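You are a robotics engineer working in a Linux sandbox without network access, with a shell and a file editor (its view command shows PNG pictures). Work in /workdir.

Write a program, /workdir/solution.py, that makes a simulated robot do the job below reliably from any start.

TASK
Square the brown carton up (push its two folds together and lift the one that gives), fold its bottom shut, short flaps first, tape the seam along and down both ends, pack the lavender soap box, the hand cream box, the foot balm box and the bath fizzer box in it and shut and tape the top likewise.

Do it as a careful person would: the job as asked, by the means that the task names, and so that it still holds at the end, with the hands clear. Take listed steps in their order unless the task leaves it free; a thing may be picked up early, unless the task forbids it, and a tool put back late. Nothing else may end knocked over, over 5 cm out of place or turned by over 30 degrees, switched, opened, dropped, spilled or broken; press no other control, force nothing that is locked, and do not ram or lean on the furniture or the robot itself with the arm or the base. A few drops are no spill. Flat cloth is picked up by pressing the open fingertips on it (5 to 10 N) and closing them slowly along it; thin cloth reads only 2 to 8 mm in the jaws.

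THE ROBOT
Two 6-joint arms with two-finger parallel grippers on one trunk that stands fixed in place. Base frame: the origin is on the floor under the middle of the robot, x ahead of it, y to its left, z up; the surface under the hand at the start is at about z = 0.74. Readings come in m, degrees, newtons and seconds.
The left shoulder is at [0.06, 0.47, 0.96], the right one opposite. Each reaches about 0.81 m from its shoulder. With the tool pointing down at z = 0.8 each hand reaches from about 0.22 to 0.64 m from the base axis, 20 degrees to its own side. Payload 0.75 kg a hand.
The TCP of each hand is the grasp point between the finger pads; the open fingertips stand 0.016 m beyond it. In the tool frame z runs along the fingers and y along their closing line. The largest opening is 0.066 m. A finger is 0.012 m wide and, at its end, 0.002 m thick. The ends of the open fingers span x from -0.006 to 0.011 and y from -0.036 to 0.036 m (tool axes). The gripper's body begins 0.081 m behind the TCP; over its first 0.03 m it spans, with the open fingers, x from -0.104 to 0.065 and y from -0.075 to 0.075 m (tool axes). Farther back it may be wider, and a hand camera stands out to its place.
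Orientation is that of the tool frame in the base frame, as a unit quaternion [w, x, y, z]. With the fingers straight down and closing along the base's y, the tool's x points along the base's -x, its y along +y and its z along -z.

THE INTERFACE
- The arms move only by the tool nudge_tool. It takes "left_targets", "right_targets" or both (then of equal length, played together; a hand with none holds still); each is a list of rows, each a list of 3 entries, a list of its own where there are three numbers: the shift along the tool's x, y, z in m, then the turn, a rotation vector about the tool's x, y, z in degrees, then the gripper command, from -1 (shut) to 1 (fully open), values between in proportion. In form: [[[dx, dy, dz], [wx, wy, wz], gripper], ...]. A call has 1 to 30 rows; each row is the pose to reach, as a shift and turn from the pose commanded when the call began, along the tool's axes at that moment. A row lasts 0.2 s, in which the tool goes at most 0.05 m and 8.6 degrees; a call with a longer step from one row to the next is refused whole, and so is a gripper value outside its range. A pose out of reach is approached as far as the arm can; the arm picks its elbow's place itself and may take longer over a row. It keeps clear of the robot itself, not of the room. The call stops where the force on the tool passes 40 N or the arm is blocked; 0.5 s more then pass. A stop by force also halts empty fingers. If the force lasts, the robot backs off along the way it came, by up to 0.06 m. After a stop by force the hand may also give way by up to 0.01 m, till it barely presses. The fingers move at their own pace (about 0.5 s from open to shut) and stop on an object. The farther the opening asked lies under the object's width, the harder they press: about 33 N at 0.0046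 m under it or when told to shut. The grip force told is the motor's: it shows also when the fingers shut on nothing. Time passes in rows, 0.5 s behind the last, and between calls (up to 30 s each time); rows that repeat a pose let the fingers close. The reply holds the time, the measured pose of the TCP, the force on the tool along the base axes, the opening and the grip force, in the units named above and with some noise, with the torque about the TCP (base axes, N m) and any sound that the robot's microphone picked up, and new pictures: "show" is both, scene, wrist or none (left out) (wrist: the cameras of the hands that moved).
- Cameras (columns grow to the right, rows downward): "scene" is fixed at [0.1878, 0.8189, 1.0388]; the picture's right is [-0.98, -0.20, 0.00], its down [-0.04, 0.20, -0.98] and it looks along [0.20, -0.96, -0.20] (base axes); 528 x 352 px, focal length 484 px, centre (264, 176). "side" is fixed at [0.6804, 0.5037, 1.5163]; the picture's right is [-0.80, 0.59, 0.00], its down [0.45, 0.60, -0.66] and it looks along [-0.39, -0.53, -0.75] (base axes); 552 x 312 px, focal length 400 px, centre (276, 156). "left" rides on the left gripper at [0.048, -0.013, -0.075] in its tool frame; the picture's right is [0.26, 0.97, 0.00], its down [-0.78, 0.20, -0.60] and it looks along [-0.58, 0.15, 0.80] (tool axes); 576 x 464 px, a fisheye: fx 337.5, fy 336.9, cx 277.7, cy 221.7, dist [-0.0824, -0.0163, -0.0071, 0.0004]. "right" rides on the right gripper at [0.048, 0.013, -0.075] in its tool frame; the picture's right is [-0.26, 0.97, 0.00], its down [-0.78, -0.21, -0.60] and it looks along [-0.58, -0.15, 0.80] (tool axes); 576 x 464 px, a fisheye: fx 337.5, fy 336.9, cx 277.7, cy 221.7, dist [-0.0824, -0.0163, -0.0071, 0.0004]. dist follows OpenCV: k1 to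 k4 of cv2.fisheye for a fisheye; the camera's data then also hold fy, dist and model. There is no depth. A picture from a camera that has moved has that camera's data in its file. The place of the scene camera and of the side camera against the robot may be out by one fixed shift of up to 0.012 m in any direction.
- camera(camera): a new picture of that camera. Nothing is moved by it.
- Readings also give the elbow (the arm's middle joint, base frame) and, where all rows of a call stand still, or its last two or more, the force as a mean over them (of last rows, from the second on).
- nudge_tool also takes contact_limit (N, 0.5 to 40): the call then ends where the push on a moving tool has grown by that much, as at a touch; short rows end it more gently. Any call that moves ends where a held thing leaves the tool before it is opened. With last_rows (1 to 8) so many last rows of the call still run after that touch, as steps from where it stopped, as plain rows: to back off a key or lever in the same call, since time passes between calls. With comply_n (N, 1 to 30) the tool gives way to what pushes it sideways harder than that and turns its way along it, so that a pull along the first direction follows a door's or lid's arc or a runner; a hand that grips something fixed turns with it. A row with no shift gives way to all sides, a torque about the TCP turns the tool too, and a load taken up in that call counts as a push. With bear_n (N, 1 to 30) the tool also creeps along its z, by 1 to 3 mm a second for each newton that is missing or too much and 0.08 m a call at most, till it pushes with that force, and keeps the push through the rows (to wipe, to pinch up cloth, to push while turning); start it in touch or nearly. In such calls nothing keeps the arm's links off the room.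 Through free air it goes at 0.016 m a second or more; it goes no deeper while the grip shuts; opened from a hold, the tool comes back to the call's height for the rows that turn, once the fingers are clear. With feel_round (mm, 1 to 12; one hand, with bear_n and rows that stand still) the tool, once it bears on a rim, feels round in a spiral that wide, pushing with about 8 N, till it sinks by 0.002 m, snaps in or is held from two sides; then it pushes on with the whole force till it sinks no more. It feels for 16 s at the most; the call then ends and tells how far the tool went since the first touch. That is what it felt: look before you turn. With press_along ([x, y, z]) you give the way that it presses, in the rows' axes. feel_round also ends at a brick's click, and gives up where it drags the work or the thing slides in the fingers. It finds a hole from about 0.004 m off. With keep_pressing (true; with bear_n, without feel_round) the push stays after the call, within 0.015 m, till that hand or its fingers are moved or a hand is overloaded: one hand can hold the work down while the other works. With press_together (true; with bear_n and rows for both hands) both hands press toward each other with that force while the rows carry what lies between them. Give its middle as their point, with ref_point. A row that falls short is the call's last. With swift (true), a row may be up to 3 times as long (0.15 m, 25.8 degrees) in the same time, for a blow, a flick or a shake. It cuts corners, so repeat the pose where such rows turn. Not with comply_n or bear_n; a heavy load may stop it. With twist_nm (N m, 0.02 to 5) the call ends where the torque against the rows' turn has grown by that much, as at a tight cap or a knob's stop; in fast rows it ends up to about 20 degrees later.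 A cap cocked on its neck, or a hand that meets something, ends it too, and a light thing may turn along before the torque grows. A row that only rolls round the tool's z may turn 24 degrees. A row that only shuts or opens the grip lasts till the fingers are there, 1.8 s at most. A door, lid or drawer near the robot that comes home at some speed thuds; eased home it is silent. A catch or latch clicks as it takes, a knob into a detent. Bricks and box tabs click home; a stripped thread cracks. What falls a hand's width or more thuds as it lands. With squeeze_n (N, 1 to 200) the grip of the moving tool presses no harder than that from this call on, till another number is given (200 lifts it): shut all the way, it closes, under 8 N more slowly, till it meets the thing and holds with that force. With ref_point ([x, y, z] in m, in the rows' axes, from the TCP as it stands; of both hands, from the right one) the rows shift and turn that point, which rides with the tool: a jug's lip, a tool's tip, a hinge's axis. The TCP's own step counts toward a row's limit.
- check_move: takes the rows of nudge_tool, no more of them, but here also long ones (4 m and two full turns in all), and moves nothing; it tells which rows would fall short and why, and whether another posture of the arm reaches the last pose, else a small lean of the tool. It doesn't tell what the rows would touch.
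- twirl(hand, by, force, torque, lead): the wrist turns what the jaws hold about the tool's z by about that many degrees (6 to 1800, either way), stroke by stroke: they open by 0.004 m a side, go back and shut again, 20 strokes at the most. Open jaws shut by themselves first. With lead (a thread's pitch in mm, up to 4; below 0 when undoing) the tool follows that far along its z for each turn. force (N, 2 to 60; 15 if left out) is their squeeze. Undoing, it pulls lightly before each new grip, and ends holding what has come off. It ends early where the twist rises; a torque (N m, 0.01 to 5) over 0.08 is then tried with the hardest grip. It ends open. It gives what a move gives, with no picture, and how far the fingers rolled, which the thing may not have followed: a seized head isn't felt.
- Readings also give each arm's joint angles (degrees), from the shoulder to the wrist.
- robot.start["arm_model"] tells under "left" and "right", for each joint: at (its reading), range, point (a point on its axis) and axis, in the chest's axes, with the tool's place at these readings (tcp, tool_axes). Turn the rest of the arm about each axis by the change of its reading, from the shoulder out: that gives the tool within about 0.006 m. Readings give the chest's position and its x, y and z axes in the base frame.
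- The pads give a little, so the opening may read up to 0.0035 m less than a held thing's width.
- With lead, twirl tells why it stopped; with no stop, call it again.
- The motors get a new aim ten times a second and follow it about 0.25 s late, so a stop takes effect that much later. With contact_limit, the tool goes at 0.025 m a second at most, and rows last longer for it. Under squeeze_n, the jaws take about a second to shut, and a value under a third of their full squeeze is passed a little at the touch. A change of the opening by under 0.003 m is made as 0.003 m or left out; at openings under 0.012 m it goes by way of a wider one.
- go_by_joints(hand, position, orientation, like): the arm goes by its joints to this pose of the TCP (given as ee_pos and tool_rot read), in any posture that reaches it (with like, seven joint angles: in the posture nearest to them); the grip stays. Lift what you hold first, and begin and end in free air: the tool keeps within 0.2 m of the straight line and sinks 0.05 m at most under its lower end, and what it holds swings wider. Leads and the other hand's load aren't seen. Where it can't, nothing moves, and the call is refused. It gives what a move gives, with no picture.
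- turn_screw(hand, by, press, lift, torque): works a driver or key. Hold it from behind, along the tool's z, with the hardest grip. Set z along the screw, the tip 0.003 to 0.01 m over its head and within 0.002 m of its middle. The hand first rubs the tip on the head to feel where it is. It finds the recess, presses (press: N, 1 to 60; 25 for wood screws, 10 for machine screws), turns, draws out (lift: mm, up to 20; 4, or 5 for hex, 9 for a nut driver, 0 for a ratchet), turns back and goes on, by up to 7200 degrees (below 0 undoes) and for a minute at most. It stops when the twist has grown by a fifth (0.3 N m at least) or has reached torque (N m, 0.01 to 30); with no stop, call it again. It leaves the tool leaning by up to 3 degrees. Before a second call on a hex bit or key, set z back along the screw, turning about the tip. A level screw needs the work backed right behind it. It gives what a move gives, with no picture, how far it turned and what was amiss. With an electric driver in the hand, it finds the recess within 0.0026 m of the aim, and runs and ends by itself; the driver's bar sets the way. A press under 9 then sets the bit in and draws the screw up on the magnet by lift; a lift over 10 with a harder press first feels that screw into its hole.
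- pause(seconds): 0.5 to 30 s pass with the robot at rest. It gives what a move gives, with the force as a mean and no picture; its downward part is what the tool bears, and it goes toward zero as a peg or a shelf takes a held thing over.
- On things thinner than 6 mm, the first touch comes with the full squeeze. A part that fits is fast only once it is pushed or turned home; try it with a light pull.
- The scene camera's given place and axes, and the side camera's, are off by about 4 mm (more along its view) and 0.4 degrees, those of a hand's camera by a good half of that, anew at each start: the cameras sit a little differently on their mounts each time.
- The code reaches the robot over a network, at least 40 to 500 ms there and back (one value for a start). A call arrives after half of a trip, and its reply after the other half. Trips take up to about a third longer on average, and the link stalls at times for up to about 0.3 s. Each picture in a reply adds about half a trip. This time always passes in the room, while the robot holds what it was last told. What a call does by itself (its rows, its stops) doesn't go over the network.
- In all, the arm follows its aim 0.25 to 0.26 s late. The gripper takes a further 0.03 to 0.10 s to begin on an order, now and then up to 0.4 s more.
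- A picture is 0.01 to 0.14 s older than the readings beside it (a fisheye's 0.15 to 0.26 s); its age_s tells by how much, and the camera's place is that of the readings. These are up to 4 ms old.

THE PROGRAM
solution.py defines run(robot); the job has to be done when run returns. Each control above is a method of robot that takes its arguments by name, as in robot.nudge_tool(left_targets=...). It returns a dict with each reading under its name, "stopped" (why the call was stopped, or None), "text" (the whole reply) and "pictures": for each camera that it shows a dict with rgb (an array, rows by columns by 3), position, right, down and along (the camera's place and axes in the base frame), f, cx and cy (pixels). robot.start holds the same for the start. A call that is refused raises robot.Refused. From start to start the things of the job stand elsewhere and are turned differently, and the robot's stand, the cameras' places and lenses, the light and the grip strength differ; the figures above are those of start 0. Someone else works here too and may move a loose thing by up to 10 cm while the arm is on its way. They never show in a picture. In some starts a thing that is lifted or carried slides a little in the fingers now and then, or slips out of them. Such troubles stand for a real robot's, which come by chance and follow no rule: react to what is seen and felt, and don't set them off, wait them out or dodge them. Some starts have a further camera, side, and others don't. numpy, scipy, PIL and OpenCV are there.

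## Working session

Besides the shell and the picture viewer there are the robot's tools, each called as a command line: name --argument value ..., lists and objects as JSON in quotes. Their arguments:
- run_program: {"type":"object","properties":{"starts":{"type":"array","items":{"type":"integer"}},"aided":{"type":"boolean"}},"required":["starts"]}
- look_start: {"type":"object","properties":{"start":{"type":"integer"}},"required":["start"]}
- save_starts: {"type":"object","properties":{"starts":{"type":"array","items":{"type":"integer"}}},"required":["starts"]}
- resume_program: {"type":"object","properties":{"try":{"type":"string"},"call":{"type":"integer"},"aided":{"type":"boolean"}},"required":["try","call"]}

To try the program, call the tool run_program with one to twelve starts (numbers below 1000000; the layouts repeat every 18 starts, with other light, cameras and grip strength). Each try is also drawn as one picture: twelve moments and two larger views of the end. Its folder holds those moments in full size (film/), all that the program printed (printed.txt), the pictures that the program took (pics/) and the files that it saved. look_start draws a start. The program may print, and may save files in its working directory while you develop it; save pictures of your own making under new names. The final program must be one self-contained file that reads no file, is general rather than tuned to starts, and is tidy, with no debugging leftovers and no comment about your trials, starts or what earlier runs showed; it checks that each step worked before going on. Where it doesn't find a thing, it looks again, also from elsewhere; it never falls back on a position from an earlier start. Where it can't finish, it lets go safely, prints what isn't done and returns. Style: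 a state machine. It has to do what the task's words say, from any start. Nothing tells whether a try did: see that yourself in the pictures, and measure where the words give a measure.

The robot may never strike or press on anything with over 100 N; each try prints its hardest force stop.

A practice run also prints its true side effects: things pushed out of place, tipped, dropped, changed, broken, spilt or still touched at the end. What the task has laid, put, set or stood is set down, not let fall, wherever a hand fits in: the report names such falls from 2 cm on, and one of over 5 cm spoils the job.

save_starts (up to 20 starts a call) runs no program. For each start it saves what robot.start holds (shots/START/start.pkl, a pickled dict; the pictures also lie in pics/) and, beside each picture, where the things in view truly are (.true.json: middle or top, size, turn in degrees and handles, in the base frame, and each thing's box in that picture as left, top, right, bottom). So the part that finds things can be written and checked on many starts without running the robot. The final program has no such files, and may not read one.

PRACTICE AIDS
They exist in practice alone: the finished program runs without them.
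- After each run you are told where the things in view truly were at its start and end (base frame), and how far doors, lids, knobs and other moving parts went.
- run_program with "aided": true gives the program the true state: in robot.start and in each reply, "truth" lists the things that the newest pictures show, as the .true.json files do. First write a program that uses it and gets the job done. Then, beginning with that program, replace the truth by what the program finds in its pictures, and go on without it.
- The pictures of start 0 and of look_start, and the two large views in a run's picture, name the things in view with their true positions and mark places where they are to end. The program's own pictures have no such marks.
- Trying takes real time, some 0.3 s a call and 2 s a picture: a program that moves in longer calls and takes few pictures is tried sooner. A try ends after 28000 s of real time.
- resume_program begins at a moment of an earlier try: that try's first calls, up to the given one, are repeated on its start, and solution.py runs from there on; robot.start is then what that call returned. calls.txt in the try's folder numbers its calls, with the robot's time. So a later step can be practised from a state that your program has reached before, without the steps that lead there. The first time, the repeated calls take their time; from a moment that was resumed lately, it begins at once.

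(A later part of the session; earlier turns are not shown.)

View /workdir/tmp/a.png

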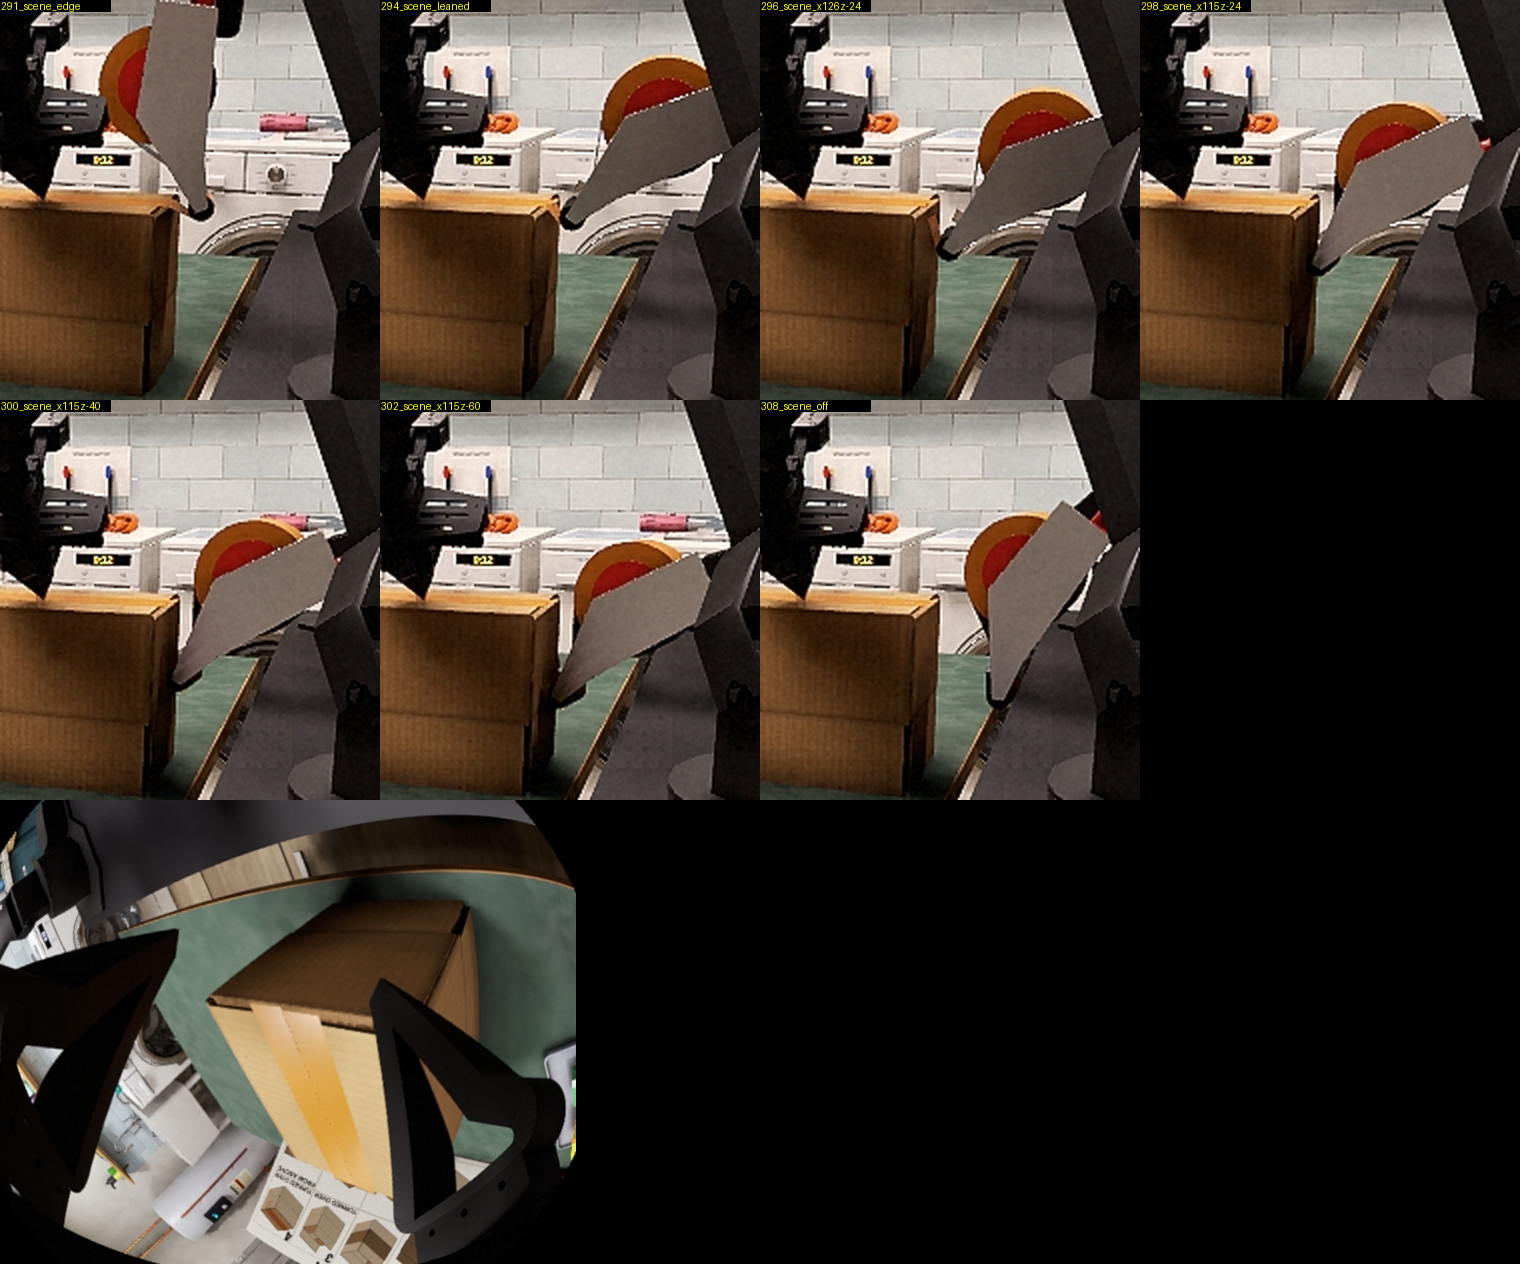

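```bash
cd /workdir; ls; ls dev src tmp; wc -l src/*.py dev/*.py
```

```text
dev
pics
runs
shots
snaps
solution.py
src
start0
tmp
dev:
e1.py
e10.py
e11.py
e12.py
e13.py
e14.py
e15.py
e16.py
e17.py
e18.py
e19.py
e2.py
e20.py
e21.py
e22.py
e23.py
e24.py
e3.py
e4.py
e5.py
e6.py
e7.py
e8.py
e9.py
fake.py
gunlab.py
kin.py
lab.py
pnp.py
rig.py
sol.py
vis.py

src:
10_geometry.py
20_motion.py
25_space.py
30_camera.py
40_flat.py
50_views.py
80_job.py

tmp:
004_start10.pkl
004_start15.pkl
006_start1.pkl
a.png
b.png
build.sh
c1.py
c2.py
c3.py
c4.py
crop.py
cropl.sh
g1.py
k1.py
k2.py
kp.py
lag.py
m_left0.png
m_left1.png
m_right0.png
m_right1.png
m_scene0.png
m_scene1.png
m_side0.png
m_side1.png
mont.py
out.sh
summ.py
t1.py
t2.py
t3.py
use.sh
   155 src/10_geometry.py
   203 src/20_motion.py
   120 src/25_space.py
    93 src/30_camera.py
   118 src/40_flat.py
    75 src/50_views.py
    59 src/80_job.py
    24 dev/e1.py
    46 dev/e10.py
    29 dev/e11.py
    53 dev/e12.py
    24 dev/e13.py
    24 dev/e14.py
    23 dev/e15.py
    20 dev/e16.py
    18 dev/e17.py
    30 dev/e18.py
    22 dev/e19.py
    31 dev/e2.py
    18 dev/e20.py
    25 dev/e21.py
    11 dev/e22.py
    11 dev/e23.py
    16 dev/e24.py
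     7 dev/e3.py
    24 dev/e4.py
    25 dev/e5.py
    12 dev/e6.py
    22 dev/e7.py
    17 dev/e8.py
    19 dev/e9.py
    52 dev/fake.py
    24 dev/gunlab.py
    35 dev/kin.py
   106 dev/lab.py
    35 dev/pnp.py
    98 dev/rig.py
   823 dev/sol.py
    36 dev/vis.py
  2583 total
```

```bash
cd /workdir; cat src/10_geometry.py src/20_motion.py
```

```text
import re

import cv2
import numpy as np
from scipy.ndimage import map_coordinates
from scipy.optimize import least_squares, minimize
from scipy.spatial import cKDTree
from scipy.spatial.transform import Rotation

TABLE = 0.74
HANDS = ("left", "right")


class Trouble(Exception):
    """A step did not work and cannot be put right where it stands."""


# ---------------------------------------------------------------- geometry

def vec(*values):
    return np.array(values, float)


def unit(v):
    return v / np.linalg.norm(v, axis=-1, keepdims=True)


def wrap(angle):
    return (angle + 180) % 360 - 180


def cos_sin(angle):
    return np.cos(np.radians(angle)), np.sin(np.radians(angle))


def rot_x(angle):
    c, s = cos_sin(angle)
    return np.array([[1, 0, 0], [0, c, -s], [0, s, c]])


def rot_y(angle):
    c, s = cos_sin(angle)
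    return np.array([[c, 0, s], [0, 1, 0], [-s, 0, c]])


def rot_z(angle):
    c, s = cos_sin(angle)
    return np.array([[c, -s, 0], [s, c, 0], [0, 0, 1]])


def from_rotvec(v):
    return Rotation.from_rotvec(v, degrees=True).as_matrix()


def to_rotvec(R):
    return Rotation.from_matrix(R).as_rotvec(degrees=True)


class Pose:
    """A rigid placement. pose @ pose composes, pose @ points maps points."""

    def __init__(self, p=(0, 0, 0), R=None):
        self.p = np.array(p, float)
        self.R = np.eye(3) if R is None else R

    def __matmul__(self, other):
        if isinstance(other, Pose):
            return Pose(self.p + self.R @ other.p, self.R @ other.R)
        return self.p + np.asarray(other, float) @ self.R.T

    def inv(self):
        return Pose(-self.R.T @ self.p, self.R.T)

    def shifted(self, *shift):
        return Pose(self.p + np.ravel(shift), self.R)

    def toward(self, other, t):
        return Pose(self.p + t * (other.p - self.p), self.R @ from_rotvec(t * to_rotvec(self.R.T @ other.R)))

    def gap(self, other):
        """Distance and angle to another pose."""
        return np.linalg.norm(other.p - self.p), np.linalg.norm(to_rotvec(self.R.T @ other.R))

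    @property
    def yaw(self):
        return np.degrees(np.arctan2(self.R[1, 0], self.R[0, 0]))


def on_table(x, y, yaw):
    return Pose((x, y, TABLE), rot_z(yaw))


def aim(heading, tilt=0.0, roll=0.0):
    """Tool axes: fingers tilted from straight down toward a heading, then rolled about themselves."""
    return rot_z(heading) @ rot_y(-tilt) @ np.diag([-1.0, 1, -1]) @ rot_z(roll)


def placed(point, R, at):
    """The tool pose that brings a point of the tool to a place."""
    return Pose(np.array(at, float) - R @ np.array(point, float), R)


# -------------------------------------------------------------- kinematics

SHOULDER = {"left": vec(0.06, 0.47, 0.96), "right": vec(0.06, -0.47, 0.96)}
JOINT_SIGN = {"left": vec(-1, 1, 1, -1, 1, -1), "right": vec(1, 1, 1, 1, 1, 1)}
JOINT_RANGE = np.array([[-175, 175], [-104, 70], [2, 178], [-175, 175], [-105, 126], [-175, 175]], float)
UPPER_ARM, FOREARM, HAND = vec(0.06, 0, 0.3), 0.3, 0.2


def links(hand, q):
    """Elbow, wrist and tool pose at these joint angles."""
    elbow = SHOULDER[hand] + rot_z(q[0]) @ rot_y(q[1]) @ UPPER_ARM
    forearm = rot_z(q[0]) @ rot_y(q[1] + q[2])
    wrist = elbow + FOREARM * forearm[:, 2]
    R = forearm @ rot_z(q[3]) @ rot_y(q[4]) @ rot_z(q[5])
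    return elbow, wrist, Pose(wrist + HAND * R[:, 2], R)


def forward(hand, q):
    return links(hand, q)[2]


def inverse(hand, pose, near=None):
    """Joint angles for a tool pose, in the posture nearest to `near`; None if out of reach."""
    w = pose.p - HAND * pose.R[:, 2] - SHOULDER[hand]
    upper, span = np.linalg.norm(UPPER_ARM), np.linalg.norm(w)
    if not 0.05 < span < upper + FOREARM - 1e-3:
        return None
    crook = np.arctan2(UPPER_ARM[0], UPPER_ARM[2])
    at_shoulder = np.arccos((upper ** 2 + span ** 2 - FOREARM ** 2) / (2 * upper * span))
    at_elbow = np.arccos((upper ** 2 + FOREARM ** 2 - span ** 2) / (2 * upper * FOREARM))
    arm = np.degrees([np.arctan2(w[1], w[0]),
                      np.arctan2(np.hypot(w[0], w[1]), w[2]) - at_shoulder - crook,
                      np.pi - at_elbow + crook])
    M = (rot_z(arm[0]) @ rot_y(arm[1] + arm[2])).T @ pose.R
    wrist = np.degrees([np.arctan2(M[1, 2], M[0, 2]), np.arccos(np.clip(M[2, 2], -1, 1)), np.arctan2(M[2, 1], -M[2, 0])])
    if near is None:
        return np.r_[arm, wrist]
    postures = [np.r_[arm, near[3:] + wrap(x - near[3:])] for x in (wrist, wrist * (1, -1, 1) + (180, 0, 180))]
    return min(postures, key=lambda q: np.abs(q - near).sum())


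def joint_margin(q):
    """Degrees left to the nearest joint stop."""
    return -99.0 if q is None else min((q - JOINT_RANGE[:, 0]).min(), (JOINT_RANGE[:, 1] - q).min())


def gravity_load(hand, q):
    """The arm's own weight as torque about the shoulder and the elbow."""
    elbow, wrist, tool = links(hand, q)
    out = vec(*cos_sin(q[0]), 0)
    masses = [(0.8, (SHOULDER[hand] + elbow) / 2), (0.7, (elbow + wrist) / 2), (0.9, wrist + 0.08 * tool.R[:, 2])]
    return (9.8 * sum(m * (c - SHOULDER[hand]) @ out for m, c in masses),
            9.8 * sum(m * (c - elbow) @ out for m, c in masses[1:]))


# ------------------------------------------------------------------ motion

ROW_TIME, ROW_SHIFT, ROW_TURN = 0.2, 0.04, 6.5
OPEN, SHUT = 0.066, 0.0
FINGERTIP = vec(0.004, 0, 0.016)
JOINT_STIFFNESS = vec(1.25, 4.0, 3.5, 0.7, 1.5, 0.5)  # N m a degree


class Arm:
    """One arm. Poses are true ones; `errors` tells how the motors' readings differ from them."""

    def __init__(self, hand, reply):
        self.hand = hand
        self.errors = np.zeros(15)
        self.reply = reply
        self.sent = self.read_pose()
        self.opening = OPEN
        self.load = np.zeros((0, 3))
        self.trim = np.zeros(6)
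        self.drift = np.zeros(6)
        self.q = self.joints()

    def read_pose(self):
        w, x, y, z = self.reply[self.hand + "_tool_rot"]
        return Pose(self.reply[self.hand + "_ee_pos"], Rotation.from_quat([x, y, z, w]).as_matrix())

    def read_joints(self):
        told = np.delete(self.reply[self.hand + "_joint angles"], 2) * JOINT_SIGN[self.hand]
        q = inverse(self.hand, self.read_pose(), told)
        return q if q is not None and np.abs(q - told).max() < 1 else told

    def joints(self):
        return self.read_joints() + self.errors[:6]

    def place(self, q):
        return forward(self.hand, q).shifted(self.errors[6:9])

    def solve(self, pose, near=None):
        return inverse(self.hand, pose.shifted(-self.errors[6:9]), near)

    @property
    def pose(self):
        """Where the tool is."""
        return self.place(self.joints())

    @property
    def target(self):
        """Where the tool was last asked to be."""
        return self.place(self.q)

    @property
    def width(self):
        return self.reply[self.hand + "_width"]

    @property
    def force(self):
        return np.array(self.reply[self.hand + "_ft_force"])

    def pushing(self, pose, force, point=FINGERTIP):
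        """The pose to ask for so that the soft joints, held at `pose`, push with this force at a point of the tool."""
        q = self.solve(pose, self.q)
        if q is None:
            return pose
        slopes = np.array([self.place(q + e) @ point - pose @ point for e in 0.01 * np.eye(6)]) / np.radians(0.01)
        return self.place(q + slopes @ force / JOINT_STIFFNESS)

    def lag(self, q):
        """How far the joints are expected to rest from their command, by weight and friction."""
        shoulder, elbow = gravity_load(self.hand, q)
        sag = vec(0, 0.09 * shoulder - 0.05, -0.07 * elbow, 0.3, 0.2, -0.1)
        friction = vec(0.05, 0.15 + 0.05 * abs(shoulder), 0.2, 0.1, 0.15, 0.1)
        return sag - friction * self.drift

    def command(self, q):
        """The pose to send so that the joints come to q."""
        self.drift = np.clip(self.drift + (q - self.q) / 0.25, -1, 1)
        self.q = q
        return forward(self.hand, q - self.errors[:6] - self.lag(q) + self.trim)

    def halted(self, sent):
        """Take over the pose at which a call was stopped."""
        self.sent = sent
        q = inverse(self.hand, sent, self.read_joints())
        q = (self.read_joints() if q is None else q) + self.errors[:6] - self.trim
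        self.q = q + self.lag(q)


class Rig:
    """The two arms and their cameras."""

    def __init__(self, robot):
        self.robot = robot
        self.arms = {hand: Arm(hand, robot.start) for hand in HANDS}
        self.left, self.right = self.arms["left"], self.arms["right"]
        self.mounts = {hand: self.arms[hand].read_pose().inv() @ camera_pose(robot.start["pictures"][hand])
                       for hand in HANDS}

    def call(self, name, **arguments):
        reply = getattr(self.robot, name)(**arguments)
        for arm in self.arms.values():
            if arm.hand + "_ee_pos" in reply:
                arm.reply = reply
        return reply

    def wait(self, seconds=0.5):
        self.call("pause", seconds=seconds)

    def look(self, hand):
        """A picture from a hand's camera."""
        arm = self.arms[hand]
        picture = self.call("camera", camera=hand)["pictures"][hand]
        return View(picture, hand, arm.read_joints(), arm.read_pose().inv() @ camera_pose(picture), arm.errors)

    def play(self, tracks, **options):
        """Run rows of (joints, opening) for one or both hands. Returns why it stopped, or None."""
        count = len(next(iter(tracks.values())))
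        for first in range(0, count, 24):
            rows, sent = {}, {}
            for hand, track in tracks.items():
                arm, part = self.arms[hand], track[first:first + 24]
                sent[hand] = [arm.sent] + [arm.command(q) for q, _ in part]
                steps = [arm.sent.inv() @ pose for pose in sent[hand][1:]]
                rows[hand + "_targets"] = [[s.p.tolist(), to_rotvec(s.R).tolist(), float(np.clip(2 * w / OPEN - 1, -1, 1))]
                                           for s, (_, w) in zip(steps, part)]
                arm.sent, arm.opening = sent[hand][-1], part[-1][1]
            reply = self.call("nudge_tool", **rows, **options)
            if reply["stopped"]:
                for hand in tracks:
                    self.arms[hand].halted(self.stopped_at(self.arms[hand], sent[hand], reply["text"]))
                return reply["stopped"]
        return None

    @staticmethod
    def stopped_at(arm, poses, text):
        """The commanded pose after a stop: the measured one, or the point on the rows' line nearest to it."""
        here = arm.read_pose()
        row = re.search(r"in row (\d+)", text)
        if "on the row's line" not in text or not row:
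            return here
        poses, nearest = poses[:int(row.group(1)) + 1], []
        for a, b in zip(poses, poses[1:]):
            step = b.p - a.p
            nearest.append(a.toward(b, np.clip((here.p - a.p) @ step / (step @ step + 1e-12), 0, 1)))
        return min(nearest, key=lambda pose: np.linalg.norm(pose.p - here.p))

    def move(self, left=None, right=None, speed=0.12, turn=30.0, hold=0, opening=None, **options):
        """Straight lines through poses (one, or a list) for one or both hands, in step with each other."""
        paths = {hand: path if isinstance(path, list) else [path]
                 for hand, path in zip(HANDS, (left, right)) if path is not None}
        tracks = {hand: [] for hand in paths}
        last = {hand: self.arms[hand].target for hand in paths}
        for k in range(max(map(len, paths.values()))):
            goal = {hand: path[min(k, len(path) - 1)] for hand, path in paths.items()}
            distance, angle = np.max([last[hand].gap(goal[hand]) for hand in paths], axis=0)
            count = max(1, int(np.ceil(max(distance / min(speed * ROW_TIME, ROW_SHIFT * 0.8),
                                           angle / min(turn * ROW_TIME, ROW_TURN)) - 1e-3)))
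            for hand, track in tracks.items():
                arm = self.arms[hand]
                for i in range(count):
                    q = arm.solve(last[hand].toward(goal[hand], (i + 1) / count), track[-1][0] if track else arm.q)
                    if joint_margin(q - arm.errors[:6] if q is not None else None) < 0:
                        raise Trouble(f"the {hand} hand cannot reach {np.round(goal[hand].p, 3)}")
                    track.append((q, arm.opening if opening is None else opening))
            last = goal
        return self.play({hand: track + track[-1:] * hold for hand, track in tracks.items()}, **options)

    def swing(self, hand, postures, pace=1.0, **options):
        """Go by the joints through these postures."""
        arm, track = self.arms[hand], []
        last = arm.q
        for q in postures:
            fine = [arm.place(last + (q - last) * t) for t in np.linspace(0, 1, 9)]
            distance, angle = 8 * np.max([a.gap(b) for a, b in zip(fine, fine[1:])], axis=0)
            count = int(np.ceil(max(distance / (ROW_SHIFT * 0.8), angle / ROW_TURN, np.abs(q - last).max() / 8, 1) / pace))
            track += [(last + (q - last) * (i + 1) / count, arm.opening) for i in range(count)]
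            last = q
        return self.play({hand: track}, **options)

    def grip(self, hand, opening, hold=4, **options):
        return self.play({hand: [(self.arms[hand].q, opening)] * hold}, **options)

    def settle(self, *hands, within=0.0015):
        """In free air: trim the command till the tool rests where it was asked to."""
        for _ in range(4):
            off = [self.arms[hand] for hand in hands]
            off = [arm for arm in off if np.any(np.array(arm.pose.gap(arm.target)) > (within, 0.7))]
            if not off:
                return
            for arm in off:
                arm.trim = np.clip(arm.trim + 0.8 * (arm.q - arm.joints()), -2.5, 2.5)
            self.play({arm.hand: [(arm.q, arm.opening)] * 2 for arm in off})

    def resync(self, hand):
        """In free air: make the commanded pose known again after a stop."""
        arm = self.arms[hand]
        arm.trim = np.zeros(6)
        arm.sent = arm.command(arm.q)
        x, y, z, w = Rotation.from_matrix(arm.sent.R).as_quat()
        like = np.insert((arm.q - arm.errors[:6]) * JOINT_SIGN[hand], 2, 0)
        self.call("go_by_joints", hand=hand, position=arm.sent.p.tolist(),
                  orientation=[float(v) for v in (w, x, y, z)], like=like.tolist())
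```

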